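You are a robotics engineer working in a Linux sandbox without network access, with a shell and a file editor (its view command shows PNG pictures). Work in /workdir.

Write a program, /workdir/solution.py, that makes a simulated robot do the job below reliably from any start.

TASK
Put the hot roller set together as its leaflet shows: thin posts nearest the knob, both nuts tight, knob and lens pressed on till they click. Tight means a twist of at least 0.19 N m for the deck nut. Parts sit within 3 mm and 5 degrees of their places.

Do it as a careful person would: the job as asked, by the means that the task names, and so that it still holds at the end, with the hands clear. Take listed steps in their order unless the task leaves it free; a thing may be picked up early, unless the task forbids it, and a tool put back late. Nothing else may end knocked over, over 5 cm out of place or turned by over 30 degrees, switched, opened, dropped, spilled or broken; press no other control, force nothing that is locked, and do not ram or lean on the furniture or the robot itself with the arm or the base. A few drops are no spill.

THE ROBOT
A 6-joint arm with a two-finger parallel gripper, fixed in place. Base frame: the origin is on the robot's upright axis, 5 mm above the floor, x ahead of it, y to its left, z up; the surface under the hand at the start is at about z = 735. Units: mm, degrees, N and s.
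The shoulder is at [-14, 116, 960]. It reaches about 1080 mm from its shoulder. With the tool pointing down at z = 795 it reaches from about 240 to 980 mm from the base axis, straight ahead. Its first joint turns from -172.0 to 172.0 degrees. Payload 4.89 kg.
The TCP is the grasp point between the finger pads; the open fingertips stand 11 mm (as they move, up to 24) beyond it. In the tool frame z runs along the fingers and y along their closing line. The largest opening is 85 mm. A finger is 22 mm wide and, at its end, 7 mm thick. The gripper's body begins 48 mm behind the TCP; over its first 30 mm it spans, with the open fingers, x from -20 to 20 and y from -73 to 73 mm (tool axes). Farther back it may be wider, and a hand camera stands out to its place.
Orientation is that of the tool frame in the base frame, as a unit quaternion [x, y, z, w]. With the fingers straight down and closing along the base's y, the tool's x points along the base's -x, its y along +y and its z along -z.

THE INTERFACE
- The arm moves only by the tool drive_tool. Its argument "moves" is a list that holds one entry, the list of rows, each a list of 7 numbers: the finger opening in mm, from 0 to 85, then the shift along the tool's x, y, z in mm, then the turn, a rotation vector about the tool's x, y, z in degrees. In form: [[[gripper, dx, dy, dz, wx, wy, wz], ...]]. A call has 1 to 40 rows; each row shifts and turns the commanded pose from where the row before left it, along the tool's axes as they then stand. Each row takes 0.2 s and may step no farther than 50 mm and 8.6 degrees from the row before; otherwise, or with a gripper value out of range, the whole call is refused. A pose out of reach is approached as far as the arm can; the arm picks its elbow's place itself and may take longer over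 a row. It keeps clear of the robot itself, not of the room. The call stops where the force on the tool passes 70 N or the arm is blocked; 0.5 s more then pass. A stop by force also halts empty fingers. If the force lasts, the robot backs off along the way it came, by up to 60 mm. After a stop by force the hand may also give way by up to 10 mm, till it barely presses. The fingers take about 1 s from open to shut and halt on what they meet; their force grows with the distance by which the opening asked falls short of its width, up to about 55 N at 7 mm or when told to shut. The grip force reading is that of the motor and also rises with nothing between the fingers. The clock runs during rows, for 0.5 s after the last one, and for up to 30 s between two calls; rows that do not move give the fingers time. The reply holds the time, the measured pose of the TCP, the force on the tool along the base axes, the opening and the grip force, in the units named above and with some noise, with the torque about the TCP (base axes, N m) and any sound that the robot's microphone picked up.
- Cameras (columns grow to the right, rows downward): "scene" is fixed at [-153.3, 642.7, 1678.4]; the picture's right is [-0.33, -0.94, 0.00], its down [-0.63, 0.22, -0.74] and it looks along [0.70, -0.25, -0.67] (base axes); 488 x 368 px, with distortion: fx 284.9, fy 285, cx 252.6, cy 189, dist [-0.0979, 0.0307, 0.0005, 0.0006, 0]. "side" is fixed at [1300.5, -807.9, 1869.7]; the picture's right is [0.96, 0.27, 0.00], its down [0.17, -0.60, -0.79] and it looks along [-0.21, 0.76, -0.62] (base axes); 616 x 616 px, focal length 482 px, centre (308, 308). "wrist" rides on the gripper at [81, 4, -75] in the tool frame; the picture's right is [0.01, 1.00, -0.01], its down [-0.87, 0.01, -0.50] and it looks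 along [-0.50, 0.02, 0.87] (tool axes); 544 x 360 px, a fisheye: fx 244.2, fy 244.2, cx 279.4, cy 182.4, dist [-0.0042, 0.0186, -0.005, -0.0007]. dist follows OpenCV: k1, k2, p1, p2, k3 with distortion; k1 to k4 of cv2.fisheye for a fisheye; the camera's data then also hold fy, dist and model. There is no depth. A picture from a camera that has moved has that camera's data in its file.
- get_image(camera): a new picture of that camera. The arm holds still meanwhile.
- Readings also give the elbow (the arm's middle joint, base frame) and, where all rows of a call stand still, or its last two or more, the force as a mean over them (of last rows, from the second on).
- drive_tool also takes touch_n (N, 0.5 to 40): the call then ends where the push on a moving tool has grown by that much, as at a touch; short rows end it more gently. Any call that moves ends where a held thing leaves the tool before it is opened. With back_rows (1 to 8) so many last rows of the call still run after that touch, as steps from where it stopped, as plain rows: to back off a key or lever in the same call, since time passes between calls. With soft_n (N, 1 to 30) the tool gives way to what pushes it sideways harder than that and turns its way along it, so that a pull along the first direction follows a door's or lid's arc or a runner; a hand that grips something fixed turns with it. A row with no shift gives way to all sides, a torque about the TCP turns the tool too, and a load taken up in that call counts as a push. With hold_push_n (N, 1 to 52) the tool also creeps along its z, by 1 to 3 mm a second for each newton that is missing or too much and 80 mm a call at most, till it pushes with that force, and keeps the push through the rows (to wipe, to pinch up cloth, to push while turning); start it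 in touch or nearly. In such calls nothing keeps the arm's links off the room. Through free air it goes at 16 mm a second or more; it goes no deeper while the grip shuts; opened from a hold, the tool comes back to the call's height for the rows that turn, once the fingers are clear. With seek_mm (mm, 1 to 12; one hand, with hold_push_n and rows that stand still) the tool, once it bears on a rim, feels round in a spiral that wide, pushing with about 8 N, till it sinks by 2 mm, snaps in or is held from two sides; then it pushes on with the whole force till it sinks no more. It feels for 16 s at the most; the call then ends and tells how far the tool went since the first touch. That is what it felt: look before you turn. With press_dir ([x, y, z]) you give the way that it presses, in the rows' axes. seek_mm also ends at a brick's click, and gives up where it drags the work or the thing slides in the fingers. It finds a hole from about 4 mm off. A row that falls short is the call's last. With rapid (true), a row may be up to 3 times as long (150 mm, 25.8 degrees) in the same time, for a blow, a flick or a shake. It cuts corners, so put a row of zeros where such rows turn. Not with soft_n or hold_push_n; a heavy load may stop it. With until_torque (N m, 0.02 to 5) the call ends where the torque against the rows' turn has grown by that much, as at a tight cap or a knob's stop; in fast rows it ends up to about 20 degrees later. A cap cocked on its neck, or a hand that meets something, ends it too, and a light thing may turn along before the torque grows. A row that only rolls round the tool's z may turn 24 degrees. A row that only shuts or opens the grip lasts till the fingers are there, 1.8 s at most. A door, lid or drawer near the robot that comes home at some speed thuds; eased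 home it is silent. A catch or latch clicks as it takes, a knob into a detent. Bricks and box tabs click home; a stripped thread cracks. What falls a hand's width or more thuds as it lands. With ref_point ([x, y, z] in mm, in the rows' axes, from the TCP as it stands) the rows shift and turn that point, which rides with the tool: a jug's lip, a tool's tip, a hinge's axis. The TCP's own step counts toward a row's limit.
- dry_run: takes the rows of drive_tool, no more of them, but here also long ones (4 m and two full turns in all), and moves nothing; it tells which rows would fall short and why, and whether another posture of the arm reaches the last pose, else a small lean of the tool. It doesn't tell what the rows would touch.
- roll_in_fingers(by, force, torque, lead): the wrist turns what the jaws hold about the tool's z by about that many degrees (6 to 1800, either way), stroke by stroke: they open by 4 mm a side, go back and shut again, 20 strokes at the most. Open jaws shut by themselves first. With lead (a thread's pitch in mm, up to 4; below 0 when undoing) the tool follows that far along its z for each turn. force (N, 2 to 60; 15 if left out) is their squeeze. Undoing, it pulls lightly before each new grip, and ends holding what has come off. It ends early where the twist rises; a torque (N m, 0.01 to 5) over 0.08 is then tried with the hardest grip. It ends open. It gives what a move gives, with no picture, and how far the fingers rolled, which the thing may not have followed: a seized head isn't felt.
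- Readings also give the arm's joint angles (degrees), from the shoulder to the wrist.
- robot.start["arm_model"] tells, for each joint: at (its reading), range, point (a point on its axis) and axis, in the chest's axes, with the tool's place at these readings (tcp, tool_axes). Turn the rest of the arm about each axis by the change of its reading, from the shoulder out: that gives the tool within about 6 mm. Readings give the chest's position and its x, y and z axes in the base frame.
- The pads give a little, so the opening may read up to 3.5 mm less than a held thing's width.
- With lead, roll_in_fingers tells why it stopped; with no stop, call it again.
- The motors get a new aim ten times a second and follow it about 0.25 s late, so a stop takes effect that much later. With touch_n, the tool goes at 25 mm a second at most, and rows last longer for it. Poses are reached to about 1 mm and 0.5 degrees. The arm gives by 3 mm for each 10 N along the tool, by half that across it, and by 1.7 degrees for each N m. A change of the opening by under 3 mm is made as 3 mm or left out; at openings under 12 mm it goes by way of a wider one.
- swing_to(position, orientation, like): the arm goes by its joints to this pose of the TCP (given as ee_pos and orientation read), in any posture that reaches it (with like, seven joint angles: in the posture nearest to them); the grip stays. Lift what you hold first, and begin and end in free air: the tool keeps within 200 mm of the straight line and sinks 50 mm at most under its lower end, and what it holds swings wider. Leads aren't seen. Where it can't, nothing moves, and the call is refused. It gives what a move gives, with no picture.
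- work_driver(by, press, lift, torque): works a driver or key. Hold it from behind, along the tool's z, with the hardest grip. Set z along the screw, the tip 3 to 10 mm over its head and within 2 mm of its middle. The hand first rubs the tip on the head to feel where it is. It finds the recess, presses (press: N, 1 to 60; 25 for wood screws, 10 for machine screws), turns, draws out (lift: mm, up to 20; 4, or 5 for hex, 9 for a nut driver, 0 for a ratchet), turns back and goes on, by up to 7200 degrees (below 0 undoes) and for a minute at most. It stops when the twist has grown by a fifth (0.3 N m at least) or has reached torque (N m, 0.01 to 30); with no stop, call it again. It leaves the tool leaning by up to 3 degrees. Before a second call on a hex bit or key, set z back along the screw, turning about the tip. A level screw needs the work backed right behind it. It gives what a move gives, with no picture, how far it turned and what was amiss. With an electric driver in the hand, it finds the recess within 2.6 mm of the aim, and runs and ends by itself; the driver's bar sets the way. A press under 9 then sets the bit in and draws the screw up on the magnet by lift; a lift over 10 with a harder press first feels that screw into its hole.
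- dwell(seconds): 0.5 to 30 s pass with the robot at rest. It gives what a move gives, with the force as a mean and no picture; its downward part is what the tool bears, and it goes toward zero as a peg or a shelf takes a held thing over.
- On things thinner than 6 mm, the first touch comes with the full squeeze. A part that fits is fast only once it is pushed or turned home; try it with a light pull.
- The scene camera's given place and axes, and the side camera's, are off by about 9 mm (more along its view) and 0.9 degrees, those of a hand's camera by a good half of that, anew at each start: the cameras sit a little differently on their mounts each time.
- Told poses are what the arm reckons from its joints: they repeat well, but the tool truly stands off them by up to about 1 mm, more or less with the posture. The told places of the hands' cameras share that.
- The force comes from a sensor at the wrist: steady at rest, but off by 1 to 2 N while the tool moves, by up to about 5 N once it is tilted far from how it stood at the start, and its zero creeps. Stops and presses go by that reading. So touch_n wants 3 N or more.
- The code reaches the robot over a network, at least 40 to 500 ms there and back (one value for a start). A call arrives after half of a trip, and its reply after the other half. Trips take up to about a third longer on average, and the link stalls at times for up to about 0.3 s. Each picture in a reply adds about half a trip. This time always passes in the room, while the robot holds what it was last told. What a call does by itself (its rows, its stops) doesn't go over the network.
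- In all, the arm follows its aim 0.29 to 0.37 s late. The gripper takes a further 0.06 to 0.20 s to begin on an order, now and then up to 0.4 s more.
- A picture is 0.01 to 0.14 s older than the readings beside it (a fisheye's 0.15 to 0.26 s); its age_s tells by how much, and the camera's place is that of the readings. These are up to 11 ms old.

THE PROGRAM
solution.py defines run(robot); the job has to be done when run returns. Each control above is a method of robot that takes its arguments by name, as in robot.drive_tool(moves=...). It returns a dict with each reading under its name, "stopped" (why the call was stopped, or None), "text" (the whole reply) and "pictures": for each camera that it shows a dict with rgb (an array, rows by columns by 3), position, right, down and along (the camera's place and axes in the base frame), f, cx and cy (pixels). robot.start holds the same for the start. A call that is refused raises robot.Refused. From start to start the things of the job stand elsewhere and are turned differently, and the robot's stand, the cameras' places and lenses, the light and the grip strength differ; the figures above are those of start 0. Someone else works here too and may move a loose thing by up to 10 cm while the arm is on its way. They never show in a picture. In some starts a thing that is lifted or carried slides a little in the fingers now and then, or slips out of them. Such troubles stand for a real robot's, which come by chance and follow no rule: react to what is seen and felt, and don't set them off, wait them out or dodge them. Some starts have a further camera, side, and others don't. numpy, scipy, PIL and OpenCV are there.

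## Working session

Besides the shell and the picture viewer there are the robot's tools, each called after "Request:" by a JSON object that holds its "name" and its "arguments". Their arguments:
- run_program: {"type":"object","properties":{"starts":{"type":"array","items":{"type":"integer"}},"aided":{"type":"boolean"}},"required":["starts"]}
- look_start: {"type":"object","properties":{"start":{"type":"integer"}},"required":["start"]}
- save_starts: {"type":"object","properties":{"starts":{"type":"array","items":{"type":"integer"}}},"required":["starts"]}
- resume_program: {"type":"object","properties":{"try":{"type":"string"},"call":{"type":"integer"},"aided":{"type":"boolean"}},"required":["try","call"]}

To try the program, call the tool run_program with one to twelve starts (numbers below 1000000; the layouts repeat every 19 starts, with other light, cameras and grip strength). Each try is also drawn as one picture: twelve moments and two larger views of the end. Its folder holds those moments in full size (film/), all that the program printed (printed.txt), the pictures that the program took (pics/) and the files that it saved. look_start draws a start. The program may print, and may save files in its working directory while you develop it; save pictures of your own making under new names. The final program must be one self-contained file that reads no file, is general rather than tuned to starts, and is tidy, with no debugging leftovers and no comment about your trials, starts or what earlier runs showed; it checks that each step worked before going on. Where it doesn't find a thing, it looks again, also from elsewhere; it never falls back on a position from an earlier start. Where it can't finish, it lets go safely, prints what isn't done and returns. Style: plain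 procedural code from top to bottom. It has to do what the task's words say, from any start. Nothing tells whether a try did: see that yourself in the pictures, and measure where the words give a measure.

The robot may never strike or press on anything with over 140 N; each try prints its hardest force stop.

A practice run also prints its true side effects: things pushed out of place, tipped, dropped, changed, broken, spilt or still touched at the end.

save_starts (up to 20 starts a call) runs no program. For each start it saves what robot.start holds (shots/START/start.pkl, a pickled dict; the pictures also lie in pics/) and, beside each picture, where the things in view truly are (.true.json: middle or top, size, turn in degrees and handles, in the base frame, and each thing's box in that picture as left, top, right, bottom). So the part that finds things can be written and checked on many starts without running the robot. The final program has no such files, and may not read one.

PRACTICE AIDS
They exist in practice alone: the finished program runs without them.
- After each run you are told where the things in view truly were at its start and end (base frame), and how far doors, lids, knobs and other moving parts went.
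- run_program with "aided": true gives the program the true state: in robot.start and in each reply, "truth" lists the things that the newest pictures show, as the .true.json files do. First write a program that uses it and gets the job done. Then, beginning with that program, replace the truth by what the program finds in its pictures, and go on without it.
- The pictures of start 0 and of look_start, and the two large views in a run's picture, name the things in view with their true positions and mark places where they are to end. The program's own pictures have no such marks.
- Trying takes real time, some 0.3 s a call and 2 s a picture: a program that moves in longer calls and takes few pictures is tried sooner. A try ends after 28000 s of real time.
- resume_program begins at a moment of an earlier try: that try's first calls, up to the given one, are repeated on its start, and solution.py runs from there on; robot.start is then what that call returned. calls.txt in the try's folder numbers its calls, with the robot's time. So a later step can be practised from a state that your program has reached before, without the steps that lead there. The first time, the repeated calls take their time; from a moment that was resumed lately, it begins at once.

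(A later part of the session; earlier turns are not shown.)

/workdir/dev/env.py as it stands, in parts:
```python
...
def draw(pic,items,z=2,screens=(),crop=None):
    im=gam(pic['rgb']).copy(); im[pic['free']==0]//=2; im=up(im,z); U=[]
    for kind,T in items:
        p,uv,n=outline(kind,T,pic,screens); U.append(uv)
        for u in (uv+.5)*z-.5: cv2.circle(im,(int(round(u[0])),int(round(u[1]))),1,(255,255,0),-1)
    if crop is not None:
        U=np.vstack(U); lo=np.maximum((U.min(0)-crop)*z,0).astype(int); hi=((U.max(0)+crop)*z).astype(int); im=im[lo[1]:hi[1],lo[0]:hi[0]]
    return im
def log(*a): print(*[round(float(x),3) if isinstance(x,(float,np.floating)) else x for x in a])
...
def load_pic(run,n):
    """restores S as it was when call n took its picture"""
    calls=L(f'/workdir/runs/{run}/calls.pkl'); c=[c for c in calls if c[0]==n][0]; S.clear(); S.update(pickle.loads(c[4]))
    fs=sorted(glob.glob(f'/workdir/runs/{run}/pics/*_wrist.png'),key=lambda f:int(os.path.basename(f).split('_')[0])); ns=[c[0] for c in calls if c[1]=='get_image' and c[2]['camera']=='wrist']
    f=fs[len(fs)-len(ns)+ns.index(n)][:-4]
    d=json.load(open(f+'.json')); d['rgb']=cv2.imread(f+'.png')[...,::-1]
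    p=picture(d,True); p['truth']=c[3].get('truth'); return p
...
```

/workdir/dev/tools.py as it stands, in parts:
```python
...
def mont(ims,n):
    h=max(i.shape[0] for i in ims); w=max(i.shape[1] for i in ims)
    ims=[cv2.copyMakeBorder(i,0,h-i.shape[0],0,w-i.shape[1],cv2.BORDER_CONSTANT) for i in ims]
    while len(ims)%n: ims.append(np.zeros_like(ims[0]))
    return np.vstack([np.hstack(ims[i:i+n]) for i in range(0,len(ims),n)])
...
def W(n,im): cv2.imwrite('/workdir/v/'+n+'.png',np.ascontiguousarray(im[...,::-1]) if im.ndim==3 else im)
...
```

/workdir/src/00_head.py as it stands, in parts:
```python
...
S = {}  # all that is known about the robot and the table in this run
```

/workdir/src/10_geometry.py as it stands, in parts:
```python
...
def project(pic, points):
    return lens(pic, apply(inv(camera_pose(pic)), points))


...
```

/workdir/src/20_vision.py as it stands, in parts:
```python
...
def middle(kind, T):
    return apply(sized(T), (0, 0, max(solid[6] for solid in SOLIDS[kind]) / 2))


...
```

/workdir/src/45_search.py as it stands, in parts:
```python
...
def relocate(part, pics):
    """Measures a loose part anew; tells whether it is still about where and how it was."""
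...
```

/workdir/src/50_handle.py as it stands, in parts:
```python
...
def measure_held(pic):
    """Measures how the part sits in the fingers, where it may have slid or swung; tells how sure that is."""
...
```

```bash
cd /workdir && cat >> dev/env.py <<'E'
import re
def events(run,pat):
    return [(int(m[1]),l.strip()) for l in open(f'/workdir/runs/{run}/log.txt') for m in [re.match(r'\[(\d+) \d+s\] '+pat,l)] if m]
def cropat(im,u,r,z):
    im=cv2.copyMakeBorder(im,r*z,r*z,r*z,r*z,cv2.BORDER_CONSTANT); u=np.round(u).astype(int)+r
    return im[(u[1]-r)*z:(u[1]+r)*z,(u[0]-r)*z:(u[0]+r)*z].copy()
_L=L; _cache={}
def L(f):
    if f not in _cache: _cache[f]=_L(f)
    return _cache[f]
E
cat > /tmp/a.py <<'E'
exec(open('/workdir/dev/env.py').read())
ims=[]
for s in (21,22,27,30):
    run=f'013_start{s}'
    for kind in ('lens','knob'):
        hs=[n for n,_ in events(run,'held '+kind)]; n0=[n for n,_ in events(run,'relocate '+kind) if n<hs[0]][-1]
        p=load_pic(run,n0); part=[q for q in S['parts'] if q['kind']==kind][0]; relocate(part,[p]); T=part['pose']
        ims.append(cropat(draw(p,[(kind,T)],8),project(p,middle(kind,T)),20,8))
        for n in (hs[0],hs[2]):
            p=load_pic(run,n); measure_held(p); T=S['held']['pose']
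            ims.append(cropat(draw(p,[(kind,T),('case',S['case'])],4),project(p,middle(kind,T))-(0,14*(n!=hs[0])),40,4))
W('a',mont(ims,6))
E
python3 /tmp/a.py | sed -e 's/  */ /g'
```

```text
relocate lens 0.73 0.49 [1.01 0.85 0. 0. 0. 0. ] 
held lens 0.71 [ 1.65 0.04 1.31 -0. 0.1 0.01] tilt 0.13 0.71
held lens 0.63 [ 0.04 0.02 -0.02 0. 0.16 0. ] tilt 0.58 0.63Traceback (most recent call last):
  File "/tmp/a.py", line 6, in <module>
    hs=[n for n,_ in events(run,'held '+kind)]; n0=[n for n,_ in events(run,'relocate '+kind) if n<hs[0]][-1]
                                                                                                   ~~^^^
IndexError: list index out of range
```

View /workdir/v/a.png

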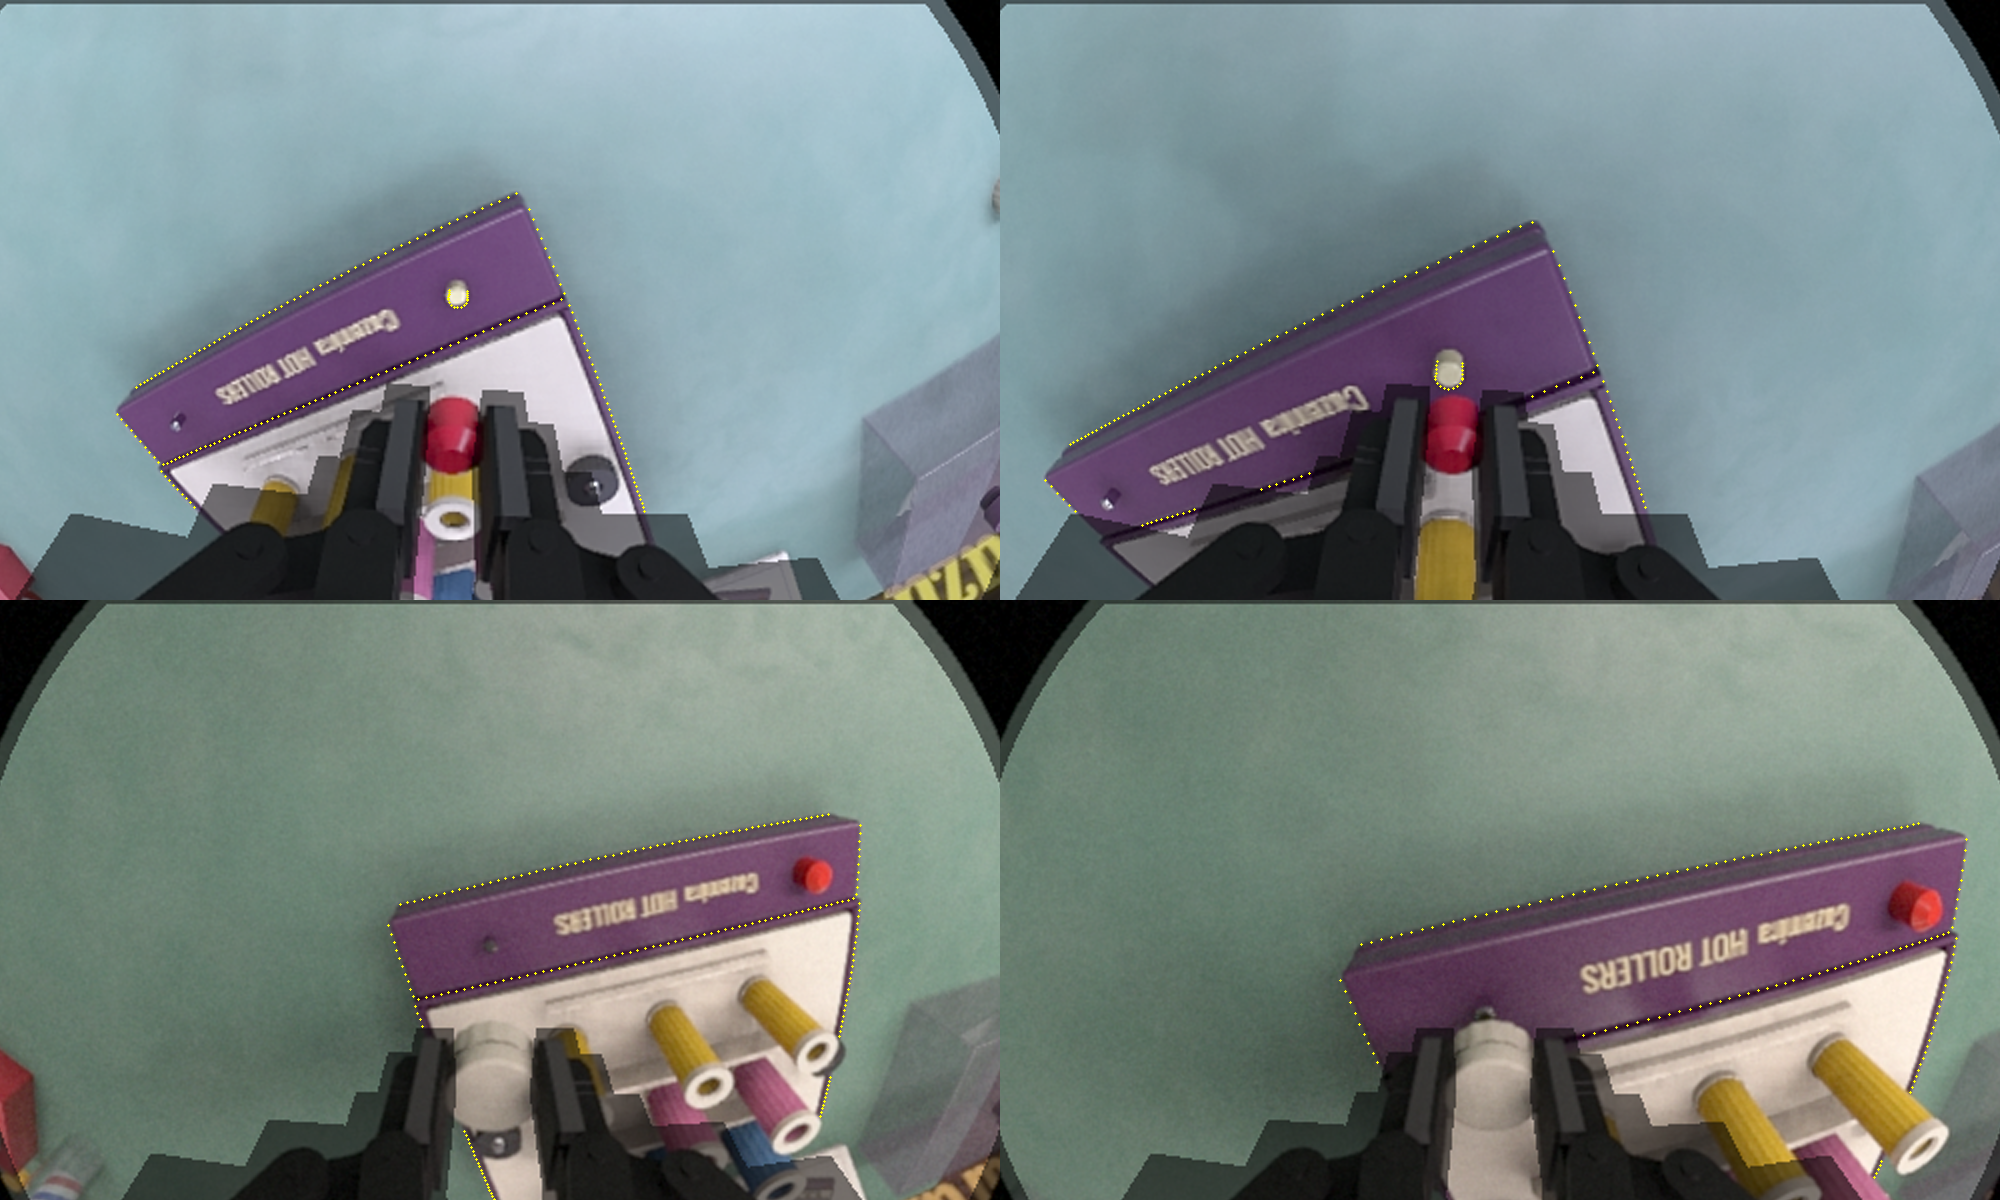

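```bash
cd /workdir && wc -l src/* dev/*.py && cat src/00_head.py src/05_models.py src/10_geometry.py
```

```text
    26 src/00_head.py
    86 src/05_models.py
   115 src/10_geometry.py
   373 src/20_vision.py
   179 src/25_find.py
    81 src/30_arm.py
   151 src/35_motion.py
    81 src/40_survey.py
   259 src/45_search.py
   265 src/50_handle.py
   189 src/60_steps.py
    59 src/90_run.py
    18 dev/an3.py
    35 dev/ba.py
    44 dev/base.py
    16 dev/build.py
    55 dev/debug.py
    16 dev/drop.py
    15 dev/e1.py
    21 dev/e2.py
    10 dev/e3.py
    59 dev/env.py
    20 dev/ex1.py
    40 dev/ex2.py
    23 dev/ex3.py
    31 dev/ex_base.py
     6 dev/head.py
    13 dev/m1.py
    63 dev/meas.py
     7 dev/short.py
    14 dev/slides.py
    17 dev/stats.py
     9 dev/sub.py
    65 dev/survey_run.py
    13 dev/t1.py
     9 dev/t2.py
    16 dev/t3.py
    26 dev/tools.py
  2525 total
"""Puts the hot roller set together in the order of its leaflet.

The hand camera surveys the table and is calibrated on the case. Each part is
then found anew, picked, measured in the fingers, set in by touch and checked.
Lengths are in mm, angles in degrees; poses are 4 x 4 matrices.
"""
import cv2
import numpy as np
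from numpy.linalg import inv
from scipy.ndimage import gaussian_filter, map_coordinates
from scipy.spatial import cKDTree
from scipy.spatial.transform import Rotation

UP = np.array([0.0, 0.0, 1.0])
ROUGH_TABLE_Z = 740.0
TRAVEL_HEIGHT = 115.0
RELEASE = 9.0
GIVE = 0.3
THREAD_LEAD = 1.25
TIGHT = 0.34
TRIES = 12
FIRST_STATIONS = ((470, 36), (470, 0), (470, -36), (770, -26), (770, 0), (770, 26))
MORE_STATIONS = ((430, 54), (430, 18), (430, -18), (430, -54), (640, -42), (640, -14), (640, 14), (640, 42),
                 (800, 36), (800, 12), (800, -12), (800, -36))

S = {}  # all that is known about the robot and the table in this run


# ------------------------------------------------------------- part models
# Shapes at nominal size; the size of the set at hand is measured on the case.
# A solid is (form, x, y, half x, half y, bottom, top, edges). Its edges say what a
# picture is matched on: t top outline, c top crease, b bottom outline, v sides.

def box(x, y, half_x, half_y, bottom, top, edges=""):
    return ("box", x, y, half_x, half_y, bottom, top, edges)


def rod(x, y, radius, bottom, top, edges=""):
    return ("rod", x, y, radius, radius, bottom, top, edges)


def hole(x, y, radius, height):
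    return ("hole", x, y, radius, radius, height - 0.01, height, "tc" if height > 2 else "bc")


PITCH = 54.0
ROW = (-PITCH, 0.0, PITCH)
STUD_X = 104.0
LAMP, SHAFT = (-85.0, -118.0), (80.0, -118.0)
FLOOR, LEDGE, DECK_TOP = 14.0, 28.0, 32.0
LEAFLET_SLOPE = 62.0
HEATERS = {"thin heater": 5.0, "medium heater": 7.0, "thick heater": 9.0}
ROLLERS = {"small roller": (11.0, 5.8, "yellow"), "medium roller": (14.0, 7.9, "pink"),
           "large roller": (17.0, 9.9, "blue")}
COUNTS = {**dict.fromkeys(HEATERS, 1), **dict.fromkeys(ROLLERS, 3), "deck": 1, "nut": 2, "lens": 1, "knob": 1, "lid": 1}

SOLIDS = {
    "case": [box(0, -22, 124.8, 117.7, 4.5, FLOOR, "b"), box(0, -117.8, 124.8, 21.8, FLOOR, 28.6, "t"),
             box(0, 94.4, 124.8, 1.5, FLOOR, 32, "t"), box(0, -94.4, 124.8, 1.5, FLOOR, 32),
             rod(*LAMP, 3.7, 28.6, 37.8, "tv"), rod(*SHAFT, 3, LEDGE, 38)]
    + [box(x, 0, 1.5, 96, FLOOR, 32, "t") for x in (-123.3, 123.3)]
    + [rod(x, 0, r, FLOOR, top) for x in (-STUD_X, STUD_X) for r, top in ((11, LEDGE), (4, 50))]
    + [box(0, y, 75.8, 15.7, FLOOR, 17.8, "bt") for y in ROW],
    "case outline": [box(0, 0, 124.8, 117.7, 4.5, 31, "bt")],
    "deck": [box(0, 0, 119.2, 90.1, 0, 4, "bt")]
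    + [hole(x, y, 8.25 + y / 27, 4) for x in ROW for y in ROW] + [hole(x, 0, 4.8, 4) for x in (-STUD_X, STUD_X)]
    + [box(0, y, 82, 2, 4, 22) for y in (-26, 26)] + [box(0, y, 60, 1.5, 4, 10) for y in (-81, 81)],
    "nut": [rod(0, 0, 13.5, 4, 15, "tcv"), rod(0, 0, 8, 0, 4), hole(0, 0, 4.4, 15), hole(0, 0, 4.4, 0)],
    "lens": [rod(0, 0, 7.8, 0, 12, "bv"), rod(0, 0, 4, 12, 16, "t"), hole(0, 0, 4.2, 0)],
    "knob": [rod(0, 0, 12.8, 0, 17.8, "tcv"), hole(0, 0, 3, 0)],
    "lid": [box(0, 0, 86.2, 86.2, 0, 66, "bt"), rod(0, 0, 10.3, 66, 76, "b"), rod(0, 0, 14, 76, 91.2, "btv")],
    "leaflet": [box(0, 147, 207, 147, -1, 0, "t")],
}
for name, post in HEATERS.items():
    SOLIDS[name] = ([box(0, 0, 71.8, 11.7, 0, 12.7, "tc")] + [rod(x, 0, post, 12.7, 62, "v") for x in ROW]
                    + [rod(x, 0, post - 2, 62, 64, "t") for x in ROW])
for name, (outer, bore, _) in ROLLERS.items():
    SOLIDS[name] = [rod(0, 0, outer - 0.7, 4.3, 54, "bv"), rod(0, 0, outer, 54, 58.3, "bt"), rod(0, 0, outer, 0, 4.3),
                    hole(0, 0, bore, 56.8), hole(0, 0, bore, 1.5)]

COLOURS = {**dict.fromkeys(HEATERS, "plain"), **{name: roller[2] for name, roller in ROLLERS.items()},
           "deck": "light", "nut": "grey", "lens": "red", "knob": "light", "lid": "purple"}
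CAPS = ("lens", "knob")
SMALL = ("nut", *CAPS)
RESTING_TILTS = np.array([0, 90, 137, 180])  # upright, on its side, on its cone, upside down

# The leaflet's steps: (part, its place in the case, how high over that it enters, how high it rests unfastened).
STEPS = ([(name, (0, y, FLOOR), 4, 0) for name, y in zip(HEATERS, ROW)]
         + [("deck", (0, 0, LEDGE), 50, 0)]
         + [("nut", (x, 0, DECK_TOP), 18, 6.4) for x in (-STUD_X, STUD_X)]
         + [(name, (x, y, DECK_TOP), 46, 0) for name, y in list(zip(ROLLERS, ROW))[::-1] for x in ROW]
         + [("lens", (*LAMP, 29), 10, 2.5), ("knob", (*SHAFT, 29), 10, 2.5), ("lid", (0, 0, DECK_TOP), 58, 0)])
SLACK = {**dict.fromkeys(COUNTS, 2.0), "nut": 5.5}  # by how much that resting height may differ

# Colour patches of an upright part, seen from above:
# (colour, wanted or unwanted, height, form, outer half size, inner half size).
PATCHES = {
    "case": [("purple", True, 30, "box", (120, 114), (0, 0)), ("purple", False, 30, "box", (145, 140), (130, 124))],
    "case outline": [("other", True, 30, "box", (120, 114), (0, 0)), ("purple", True, 26, "box", (127, 120), (119, 112)),
                     ("purple", False, 30, "box", (145, 140), (132, 126))],
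    "deck": [("light", True, 4, "box", (115, 86), (0, 0)), ("light", False, 4, "box", (136, 107), (123, 94))],
    "nut": [("grey", True, 13, "rod", 12, 0), ("other", False, 10, "rod", 23, 18)],
    "lens": [("red", True, 8, "rod", 6, 0), ("other", False, 8, "rod", 19, 14)],
    "knob": [("light", True, 18, "rod", 11, 0), ("other", False, 11, "rod", 24, 19)],
    "lid": [("purple", True, 89, "rod", 12, 0), ("purple", False, 88, "rod", 28, 21),
            ("green", False, 70, "rod", 70, 0)],
}
for name in HEATERS:
    PATCHES[name] = [("plain", True, 13, "box", (70, 10), (0, 0)), ("plain", False, 13, "box", (84, 21), (75, 15))]
for name, (outer, bore, _) in ROLLERS.items():
    PATCHES[name] = [("light", True, 58, "rod", outer - 1, bore + 1), ("light", False, 58, "rod", bore - 1.5, 0),
                     ("light", False, 58, "rod", outer + 6, outer + 2.5)]


# ---------------------------------------------------------------- geometry

def unit(v):
    v = np.asarray(v, float)
    return v / (np.linalg.norm(v, axis=-1, keepdims=True) + 1e-12)


def wrap(angle, period=360.0):
    return (angle + period / 2) % period - period / 2


def heading(angle):
    return np.array([np.cos(np.radians(angle)), np.sin(np.radians(angle)), 0.0])


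def bearing(v):
    return np.degrees(np.arctan2(v[1], v[0]))


def turn(axis, angle):
    return Rotation.from_rotvec(unit(axis) * np.radians(angle)).as_matrix()


def tipped(yaw, tilt):
    """Axes whose z is tilted towards yaw."""
    return turn(UP, yaw) @ turn((0, 1, 0), tilt)


def pose(position=(0, 0, 0), axes=np.eye(3)):
    T = np.eye(4)
    T[:3, :3], T[:3, 3] = axes, position
    return T


def flat_pose(x, y, z, yaw=0.0):
    return pose((x, y, z), turn(UP, yaw))


def shifted(T, v):
    return pose(T[:3, 3] + v, T[:3, :3])


def apply(T, points):
    return np.asarray(points, float) @ T[:3, :3].T + T[:3, 3]


def yaw_of(T):
    return bearing(T[:3, 0])


def tilt_of(T):
    return np.degrees(np.arccos(np.clip(T[2, 2], -1, 1)))


def unspun(T):
    """The pose of a round part, spun about its axis so that its y is level."""
    return pose(T[:3, 3], tipped(bearing(T[:3, 2]), tilt_of(T)))


def gap(A, B):
    """Level distance between two poses."""
    return np.linalg.norm(A[:2, 3] - B[:2, 3])


def twist(x):
    """Pose from a shift and a rotation vector."""
    return pose(x[:3], Rotation.from_rotvec(np.radians(x[3:6])).as_matrix())


def untwist(T):
    return np.r_[T[:3, 3], np.degrees(Rotation.from_matrix(T[:3, :3]).as_rotvec())]


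def hand_axes(yaw, lean=0.0):
    """Fingers down, the camera facing along yaw, the fingertips leaning ahead."""
    return tipped(yaw, -lean) @ np.diag([-1.0, 1.0, -1.0])


# ----------------------------------------------------------------- cameras

def camera_pose(pic):
    return pic["told"] @ S["mount_error"] if "tool" in pic else pic["told"]


def lens(pic, c):
    """Pixels of points given in the camera's frame."""
    x, y, z = c[..., 0], c[..., 1], c[..., 2]
    d = pic["dist"]
    if pic["fisheye"]:
        r = np.hypot(x, y) + 1e-9
        t = np.arctan2(r, z)
        t2 = np.minimum(t * t, 2.5)
        k = t * (1 + t2 * (d[0] + t2 * (d[1] + t2 * (d[2] + t2 * d[3])))) / r
        u, v = x * k, y * k
    else:
        a, b = x / np.maximum(z, 1.0), y / np.maximum(z, 1.0)
        r2 = np.minimum(a * a + b * b, 2.0)
        k = 1 + r2 * (d[0] + r2 * d[1])
        u, v = a * k, b * k
    return np.stack([pic["fx"] * u + pic["cx"], pic["fy"] * v + pic["cy"]], -1)


def project(pic, points):
    return lens(pic, apply(inv(camera_pose(pic)), points))


def sample(image, uv):
    """Values of an image at pixels uv; zero outside it."""
    flat = np.clip(uv.reshape(-1, 2), -9, 9999).astype(np.float32)
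    count = len(flat)
    flat = np.concatenate([flat, np.zeros((1024 - count % 1024, 2), np.float32)])
    values = cv2.remap(image, flat.reshape(-1, 1024, 2), None, cv2.INTER_LINEAR)
    return values.reshape((-1,) + image.shape[2:])[:count].reshape(uv.shape[:-1] + image.shape[2:])
```

```bash
cd /workdir && cat src/20_vision.py
```

```text
def picture(data, on_hand):
    """A camera's reply as the vision code wants it; "free" masks out the rim and the fingers."""
    fisheye = data.get("model") == "fisheye"
    axes = Rotation.from_matrix(np.array([data["right"], data["down"], data["along"]]).T).as_matrix()
    pic = dict(told=pose(data["position"], axes),
               dist=data.get("dist", np.zeros(4)), fisheye=fisheye, fx=data["f"], fy=data.get("fy", data["f"]),
               cx=data["cx"] - 0.5, cy=data["cy"] - 0.5, rgb=np.array(data["rgb"], np.uint8))
    height, width = pic["rgb"].shape[:2]
    free = np.ones((height, width), np.uint8)
    if fisheye:
        lit = (cv2.blur(pic["rgb"].max(-1), (5, 5)) > 22).astype(np.uint8)
        rows, columns = np.mgrid[:height, :width]
        radius = np.hypot(columns - pic["cx"], rows - pic["cy"])
        free[radius > radius[lit > 0].max(initial=0) - 8] = 0
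    if on_hand:
        S.setdefault("mount", inv(S["tool"]) @ pic["told"])
        pic["tool"] = pic["told"] @ inv(S["mount"])
        for block in finger_blocks(S["opening"]):
            corners = np.round(project(pic, apply(pic["tool"], block))).astype(np.int32)
            cv2.fillConvexPoly(free, cv2.convexHull(corners), 0)
        free[int(project(pic, apply(pic["tool"], (38, 0, -64)))[1]):] = 0
    margin = 5 if S.get("calibrated") else 21
    free = cv2.erode(free, np.ones((margin, margin), np.uint8), borderValue=0)
    pic["free"] = free.astype(np.float32)
    return pic


# ------------------------------------------------------------------ colour

def ramp(x, zero, one):
    return np.clip((x - zero) / (one - zero), 0, 1).astype(np.float32)


def tones(rgb):
    """Brightness, green against magenta, and red against blue."""
    r, g, b = np.moveaxis(rgb * S["balance"], -1, 0)
    return np.stack([(r + g + b) / 3, g - (r + b) / 2, 0.866 * (r - b)], -1).astype(np.float32)


def learn_colours(pics):
    """White balance from the paper and cream things in view, and the table's own colour."""
    pixels = np.vstack([cv2.blur(pic["rgb"], (3, 3))[pic["free"] > 0][::7] for pic in pics]).astype(float)
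    S["balance"] = np.ones(3)
    t = tones(pixels)
    pale = pixels[(np.abs(t[:, 1]) < 0.09 * t[:, 0]) & (np.abs(t[:, 2]) < 0.3 * t[:, 0]) & (pixels.max(1) < 250)]
    if len(pale) > 100:
        white = np.median(pale[pale.sum(1) >= np.percentile(pale.sum(1), 85)], 0) / [1.04, 1.0, 0.96]
        S["balance"] = white.mean() / white
    t = tones(pixels)
    chroma = t[:, 1:] / (t[:, :1] + 8)
    green = (chroma[:, 0] > 0.1) & (np.abs(chroma[:, 1]) < 0.35) & (t[:, 0] > 35)
    S["cloth"] = np.median(chroma[green], 0) if green.sum() > 100 else np.array([0.22, -0.09])


def colour_map(pic, colour):
    """How well each pixel fits a named colour, from 0 to 1."""
    maps = pic.setdefault("maps", {})
    if not maps:
        t = tones(pic["rgb"])
        soft = cv2.GaussianBlur(t, (0, 0), 0.8)
        chroma = soft[..., 1:] / (soft[..., :1] + 8)
        strength = np.linalg.norm(chroma, axis=-1)
        hue = np.degrees(np.arctan2(chroma[..., 0], chroma[..., 1])) + 30
        cloth = S["cloth"]
        along = chroma @ cloth / (cloth @ cloth)
        aside = np.abs(chroma @ (cloth[::-1] * [1, -1])) / (cloth @ cloth)
        green = ramp(along, 0.35, 0.65) * ramp(aside, 1.0, 0.6)
        small = cv2.resize(np.dstack([green * t[..., 0], green]), None, fx=1 / 8, fy=1 / 8,
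                           interpolation=cv2.INTER_AREA)
        spread = cv2.GaussianBlur(small, (0, 0), 5) + 0.02 * small.mean((0, 1)) + [1e-3, 1e-5]
        bright = t[..., 0] / cv2.resize(spread[..., 0] / spread[..., 1], t.shape[1::-1])
        plain = ramp(along, 0.6, 0.3) * ramp(strength, 0.42, 0.27)
        tint = lambda wanted, half, least: (ramp(np.abs(wrap(hue - wanted)), half + 10, half)
                                            * ramp(strength, 0.6 * least, least))
        maps.update(green=green, other=1 - green, bare=ramp(along, 0.6, 0.8) * ramp(aside, 0.6, 0.4),
                    plain=plain * ramp(chroma[..., 0], -0.2, -0.1),
                    light=plain * ramp(bright, 1.05, 1.3),
                    grey=ramp(along, 0.6, 0.3) * ramp(strength, 0.26, 0.16) * ramp(bright, 1.25, 0.95),
                    purple=tint(290, 28, 0.22), red=tint(2, 16, 0.9), pink=tint(330, 18, 0.5),
                    yellow=tint(48, 16, 0.7), blue=tint(210, 22, 0.45))
    return maps[colour]


def floor_grid(centre, reach, step):
    line = np.arange(-reach, reach + step / 2, step)
    x, y = np.meshgrid(centre[0] + line, centre[1] + line)
    return np.stack([x, y, np.full_like(x, S["table"])], -1)


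def colour_at(pics, colour, points):
    """A colour's mean over the pictures at points in space; near and steep views count most."""
    total, weight = 0.0, 0.0
    for pic in pics:
        ray = camera_pose(pic)[:3, 3] - points
        uv = project(pic, points)
        w = sample(pic["free"], uv) * (ray[..., 2] / (ray * ray).sum(-1) * 300) ** 2
        total, weight = total + w * sample(colour_map(pic, colour), uv), weight + w
    return total / (weight + 1e-9)


def patch_kernel(form, outer, inner, yaw, step):
    half = int(np.linalg.norm(outer) * S["scale"] / step) + 1
    line = (np.arange(6 * half + 3) - 3 * half - 1) * step / 3 / S["scale"]
    x, y = np.meshgrid(line, line)
    if form == "rod":
        inside = (np.hypot(x, y) <= outer) & (np.hypot(x, y) >= inner)
    else:
        c, s, _ = heading(yaw)
        u, v = np.abs(c * x + s * y), np.abs(c * y - s * x)
        inside = (u <= outer[0]) & (v <= outer[1]) & ((u >= inner[0]) | (v >= inner[1]))
    kernel = cv2.resize(inside.astype(np.float32), (2 * half + 1,) * 2, interpolation=cv2.INTER_AREA)
    return kernel / kernel.sum()


def peaks(score, radius, least, count):
    """Indices of the highest local maxima."""
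    score, found = score.copy(), []
    while len(found) < count and score.max() > least:
        row, column = np.unravel_index(score.argmax(), score.shape)
        found.append((row, column))
        cv2.circle(score, (int(column), int(row)), int(radius), 0, -1)
    return found


def propose(kind, pics, centre, reach, count, layers=None):
    """Rough poses, best first, at which the colours look like an upright part of this kind."""
    step = 5.0 if kind in ("case", "case outline", "deck") else 2.0
    layers = {} if layers is None else layers
    grid = floor_grid(centre, reach, step)
    best, best_yaw = np.zeros(grid.shape[:2], np.float32), np.zeros(grid.shape[:2])
    for yaw in np.arange(0, 180, 5) if PATCHES[kind][0][3] == "box" else [0]:
        score = 1.0
        for colour, wanted, height, form, outer, inner in PATCHES[kind]:
            if (colour, height, step) not in layers:
                layer = colour_at(pics, colour, grid + UP * height * S["scale"])
                layers[colour, height, step] = layer.astype(np.float32)
            share = cv2.filter2D(layers[colour, height, step], -1, patch_kernel(form, outer, inner, yaw, step))
            score = score * (share if wanted else 1 - share)
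        best_yaw[score > best] = yaw
        best = np.maximum(best, score)
    spacing = 30 if kind in HEATERS else 20 if step < 3 else 100
    return [(flat_pose(*grid[at], best_yaw[at]), best[at]) for at in peaks(best, spacing / step, 0.12, count)]


# ---------------------------------------------------------------- outlines

def sized(T):
    return T @ np.diag([S["scale"]] * 3 + [1.0])


def rim_points(solid):
    """Points round a solid, seen from above, with their outward normals."""
    form, x, y, half_x, half_y = solid[:5]
    if form == "box":
        spread = lambda half: half * ((np.arange(half // 2) + 0.5) / max(half // 2, 1) * 2 - 1)
        return np.array([(x + u, y + k * half_y, 0, k) for k in (-1, 1) for u in spread(half_x)]
                        + [(x + k * half_x, y + v, k, 0) for k in (-1, 1) for v in spread(half_y)])
    angle = np.linspace(0, 2 * np.pi, int(12 + 1.5 * half_x), endpoint=False)
    normal = np.c_[np.cos(angle), np.sin(angle)]
    return np.c_[(x, y) + half_x * normal, normal if form == "rod" else -normal]


def corners(solid):
    """Points along the lower and upper edge of a solid."""
    return np.array([(x, y, z) for x, y in rim_points(solid)[::3, :2] for z in solid[5:7]])


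def hull(kind):
    return np.vstack([corners(solid) for solid in SOLIDS[kind] if solid[0] != "hole"])


def middle(kind, T):
    return apply(sized(T), (0, 0, max(solid[6] for solid in SOLIDS[kind]) / 2))


def end_for_end(kind):
    """Turns a part over about its middle."""
    return pose(2 * middle(kind, np.eye(4)), turn((0, 1, 0), 180))


def hidden(kind, points, eye, grow=-0.25):
    """Which points, in a part's own frame, its solids hide from the eye."""
    ray = eye - points
    ray[np.abs(ray) < 1e-9] = 1e-9
    blocked = np.zeros(len(points), bool)
    for form, x, y, half_x, half_y, bottom, top, _ in SOLIDS[kind]:
        if form == "hole":
            continue
        offset = points - (x, y, (bottom + top) / 2)
        half = np.array([half_x, half_y, (top - bottom) / 2]) + grow
        a, b = (-half - offset) / ray, (half - offset) / ray
        enter, leave = np.minimum(a, b).max(1), np.maximum(a, b).min(1)
        if form == "rod":
            square = (ray[:, :2] ** 2).sum(1)
            nearest = -(offset[:, :2] * ray[:, :2]).sum(1) / square
            spread = np.sqrt(np.maximum(nearest ** 2 - ((offset[:, :2] ** 2).sum(1) - half[0] ** 2) / square, 0))
            enter, leave = np.maximum(enter, nearest - spread), np.minimum(leave, nearest + spread)
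        blocked |= (enter < leave) & (leave * np.linalg.norm(ray, axis=1) > 2.5) & (enter < 1)
    return blocked


def outline(kind, T, pic, screens=()):
    """A part's edge points that a picture shows, with their pixels and pixel normals."""
    camera = camera_pose(pic)[:3, 3]
    eye = apply(inv(sized(T)), camera)
    found = []
    for solid in SOLIDS[kind]:
        form, x, y, radius, _, bottom, top, edges = solid
        if form != "hole" and tilt_of(T) > 30:
            edges += "btv" if form == "rod" else "bt"
        if not edges:
            continue
        rim = rim_points(solid)
        wall = ((eye[:2] - rim[:, :2]) * rim[:, 2:]).sum(1) > 0
        for height, face, flag in ((bottom, eye[2] < bottom, "b"), (top, eye[2] > top, "t")):
            keep = rim[(wall ^ face) & (flag in edges) | wall & face & ("c" in edges)]
            zero = np.zeros(len(keep))
            found.append(np.c_[keep[:, :2], zero + height, -keep[:, 3], keep[:, 2], zero])
        if "v" in edges:
            towards = eye[:2] - (x, y)
            for side in (-1, 1):
                angle = bearing(towards) + side * np.degrees(np.arccos(min(1, radius / np.linalg.norm(towards))))
                found.append([(*((x, y, z) + radius * heading(angle)), 0, 0, 1) for z in np.arange(bottom + 1, top, 2)])
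    found = np.vstack(found)
    points = found[:, :3]
    world = apply(sized(T), points)
    uv = project(pic, world)
    tangent = project(pic, apply(sized(T), points + 0.1 * found[:, 3:])) - uv
    seen = (sample(pic["free"], uv) > 0.99) & ~hidden(kind, points, eye)
    if kind == "case":
        seen &= (points[:, 2] < 31) | (points[:, 2] > 32) | (np.abs(points[:, :2]) > (124, 95)).any(1)
    for other, place in screens:
        local = inv(sized(place))
        seen &= ~hidden(other, apply(local, world), apply(local, camera), 1.0)
    return points[seen], uv[seen], unit(tangent[seen][:, ::-1] * [1, -1])


def edge_image(pic, kind):
    """The case is told by its colour alone, as its gloss and shadows make false edges."""
    if kind == "case outline":
        return 100 * colour_map(pic, "purple")[..., None].repeat(2, -1)
    weights = (0.12, 1.5, 0.5) if kind in ("case", "lid") else (0.3, 1.5, 1.2) if kind in ROLLERS else (0.7, 1.5, 0.8)
    if weights not in pic:
        pic[weights] = cv2.GaussianBlur(tones(pic["rgb"]) * np.float32(weights), (0, 0), 0.6)
    return pic[weights]


def find_edges(image, uv, normal, span):
    """For each pixel, the offset along its normal to the clearest edge, and whether there is one."""
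    offsets = np.arange(-span - 0.5, span + 0.51, 0.25)
    along = normal[:, None, ::-1] * [1, -1]
    line = uv[:, None] + normal[:, None] * np.arange(-span - 1.25, span + 1.26, 0.25)[:, None]
    profile = sum(sample(image, line + k * along) for k in (-1, 0, 1)) / 3
    slope = np.linalg.norm(profile[:, 6:] + profile[:, 5:-1] - profile[:, 1:-5] - profile[:, :-6], axis=-1)
    crest = np.zeros(slope.shape, bool)
    crest[:, 1:-1] = (slope[:, 1:-1] >= slope[:, :-2]) & (slope[:, 1:-1] > slope[:, 2:])
    best = (crest * slope / (1 + (offsets / (span + 0.5)) ** 2)).argmax(1)
    return offsets[best], (best > 0) & (slope[np.arange(len(uv)), best] > 6)


def edge_match(kind, poses, pics, screens=()):
    """For nearby poses of a part: how well the pictures' edges run along its outline, up to 1."""
    total, count = np.zeros(len(poses)), 0
    stack = np.array([sized(T) for T in poses])
    for pic in pics:
        points, _, normal = outline(kind, poses[len(poses) // 2], pic, screens)
        thin = max(1, len(points) * len(poses) // 150000)
        points, normal = points[::thin], normal[::thin]
        uv = project(pic, np.einsum("kij,nj->kni", stack[:, :3, :3], points) + stack[:, None, :3, 3])
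        image = edge_image(pic, kind)
        across, along = (np.linalg.norm(sample(image, uv + d) - sample(image, uv - d), axis=-1)
                         for d in (1.2 * normal, 1.2 * normal[:, ::-1] * [1, -1]))
        total += ((across - along) / (across + along + 6)).sum(1)
        count += len(points)
    return total / max(count, 12)


def solve(residual, sigma, start, spread):
    """Robust least squares, with each unknown tied to zero by its sigma."""
    x, free = start.copy(), np.flatnonzero(sigma)
    for _ in range(3):
        r = residual(x)
        J = np.stack([(residual(x + 0.01 * np.eye(len(x))[i]) - r) / 0.01 for i in free], 1)
        w = 0.5 / (1 + (r / spread) ** 2)
        H = J.T @ (J * w[:, None]) + np.diag(1 / sigma[free] ** 2)
        x[free] -= np.linalg.solve(H, J.T @ (w * r) + x[free] / sigma[free] ** 2)
    return x


def fit(kind, T, pics, sigma, about=None, screens=(), spans=(3, 2, 1.5, 1)):
    """Fits a part's outline to the pictures; gives its pose and the share of edge points that agree.

    sigma tells how far the part may shift and turn in the frame "about". Seven more
    values free the size of the set (in percent) and the hand camera's mounting as well.
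    """
    about = T if about is None else about
    sigma = np.r_[sigma, np.zeros(13 - len(sigma))]
    scale, mount_error = S["scale"], S["mount_error"]

    def placed(x):
        S["scale"], S["mount_error"] = scale * (1 + x[6] / 100), mount_error @ twist(x[7:])
        return about @ twist(x) @ inv(about) @ T

    def residual(x):
        M = sized(placed(x))
        return np.concatenate([((project(pic, apply(M, p)) - uv) * n).sum(1) for pic, p, uv, n in matches])

    x = np.zeros(13)
    for span in spans:
        matches, count = [], 0
        for pic in pics:
            points, uv, normal = outline(kind, placed(x), pic, screens)
            offset, good = find_edges(edge_image(pic, kind), uv, normal, span)
            matches.append((pic, points[good], (uv + normal * offset[:, None])[good], normal[good]))
            count += len(points)
        x = solve(residual, sigma, x, 0.2 + span / 3)
    agreement = (np.abs(residual(x)) < 0.8).sum() / max(count, 12)
    return placed(x), agreement


def bore_shows(kind, T, pics):
    """How much darker the middle of a cap's underside is than the face round it; 0.2 where it isn't seen."""
    radius = 0.75 * SOLIDS[kind][0][3]
    points = apply(sized(T), [[r * heading(angle) for angle in range(0, 360, 30)] for r in (1.3, radius)])
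    shares = []
    for pic in pics:
        uv = project(pic, points)
        if unit(T[:3, 3] - camera_pose(pic)[:3, 3]) @ T[:3, 2] > 0.35 and sample(pic["free"], uv).min() > 0.99:
            bore, face = np.median(sample(pic["rgb"], uv).max(-1), 1)
            shares.append(np.clip(1 - bore / (face + 1), 0, 0.4))
    return np.mean(shares or [0.2])


def assess(kind, T, pics, sigma, screens=(), **options):
    """Fits a part; gives its pose and how sure that is, up to about 1."""
    T, agreement = fit(kind, T, pics, sigma, screens=screens, **options)
    sure = (agreement + edge_match(kind, [T], pics, screens)[0]) / 2
    if kind in CAPS:
        sure += 0.3 * (bore_shows(kind, T, pics) - bore_shows(kind, T @ end_for_end(kind), pics))
    return T, sure


def is_round(kind):
    return SOLIDS[kind][0][0] == "rod"


def on_table(kind):
    """The freedom of a part that stands on the table."""
    return (8, 8, 0, 0, 0, 0 if is_round(kind) else 5)


def best_views(pics, T, count):
    """The pictures that show a place largest."""
    def merit(pic):
        ring = T[:3, 3] + [15 * heading(a) + 30 * UP for a in range(0, 360, 60)]
        ray = camera_pose(pic)[:3, 3] - T[:3, 3]
        return sample(pic["free"], project(pic, ring)).mean() * ray[2] / (ray @ ray)
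    return [pic for pic in sorted(pics, key=merit, reverse=True)[:count] if merit(pic) > 0] or pics[:1]


def snap(kind, T, pics, reach, step, yaws=(0,), screens=()):
    """The pose on a grid round T whose outline matches best."""
    line = np.arange(-reach, reach + step / 2, step)
    best = (-9.0, T)
    for yaw in yaws:
        turned = T @ flat_pose(0, 0, 0, yaw)
        poses = [shifted(turned, (x, y, 0)) for x in line for y in line]
        score = edge_match(kind, poses, pics, screens)
        if score.max() > best[0]:
            best = (score.max(), poses[score.argmax()])
    return best[1]
```

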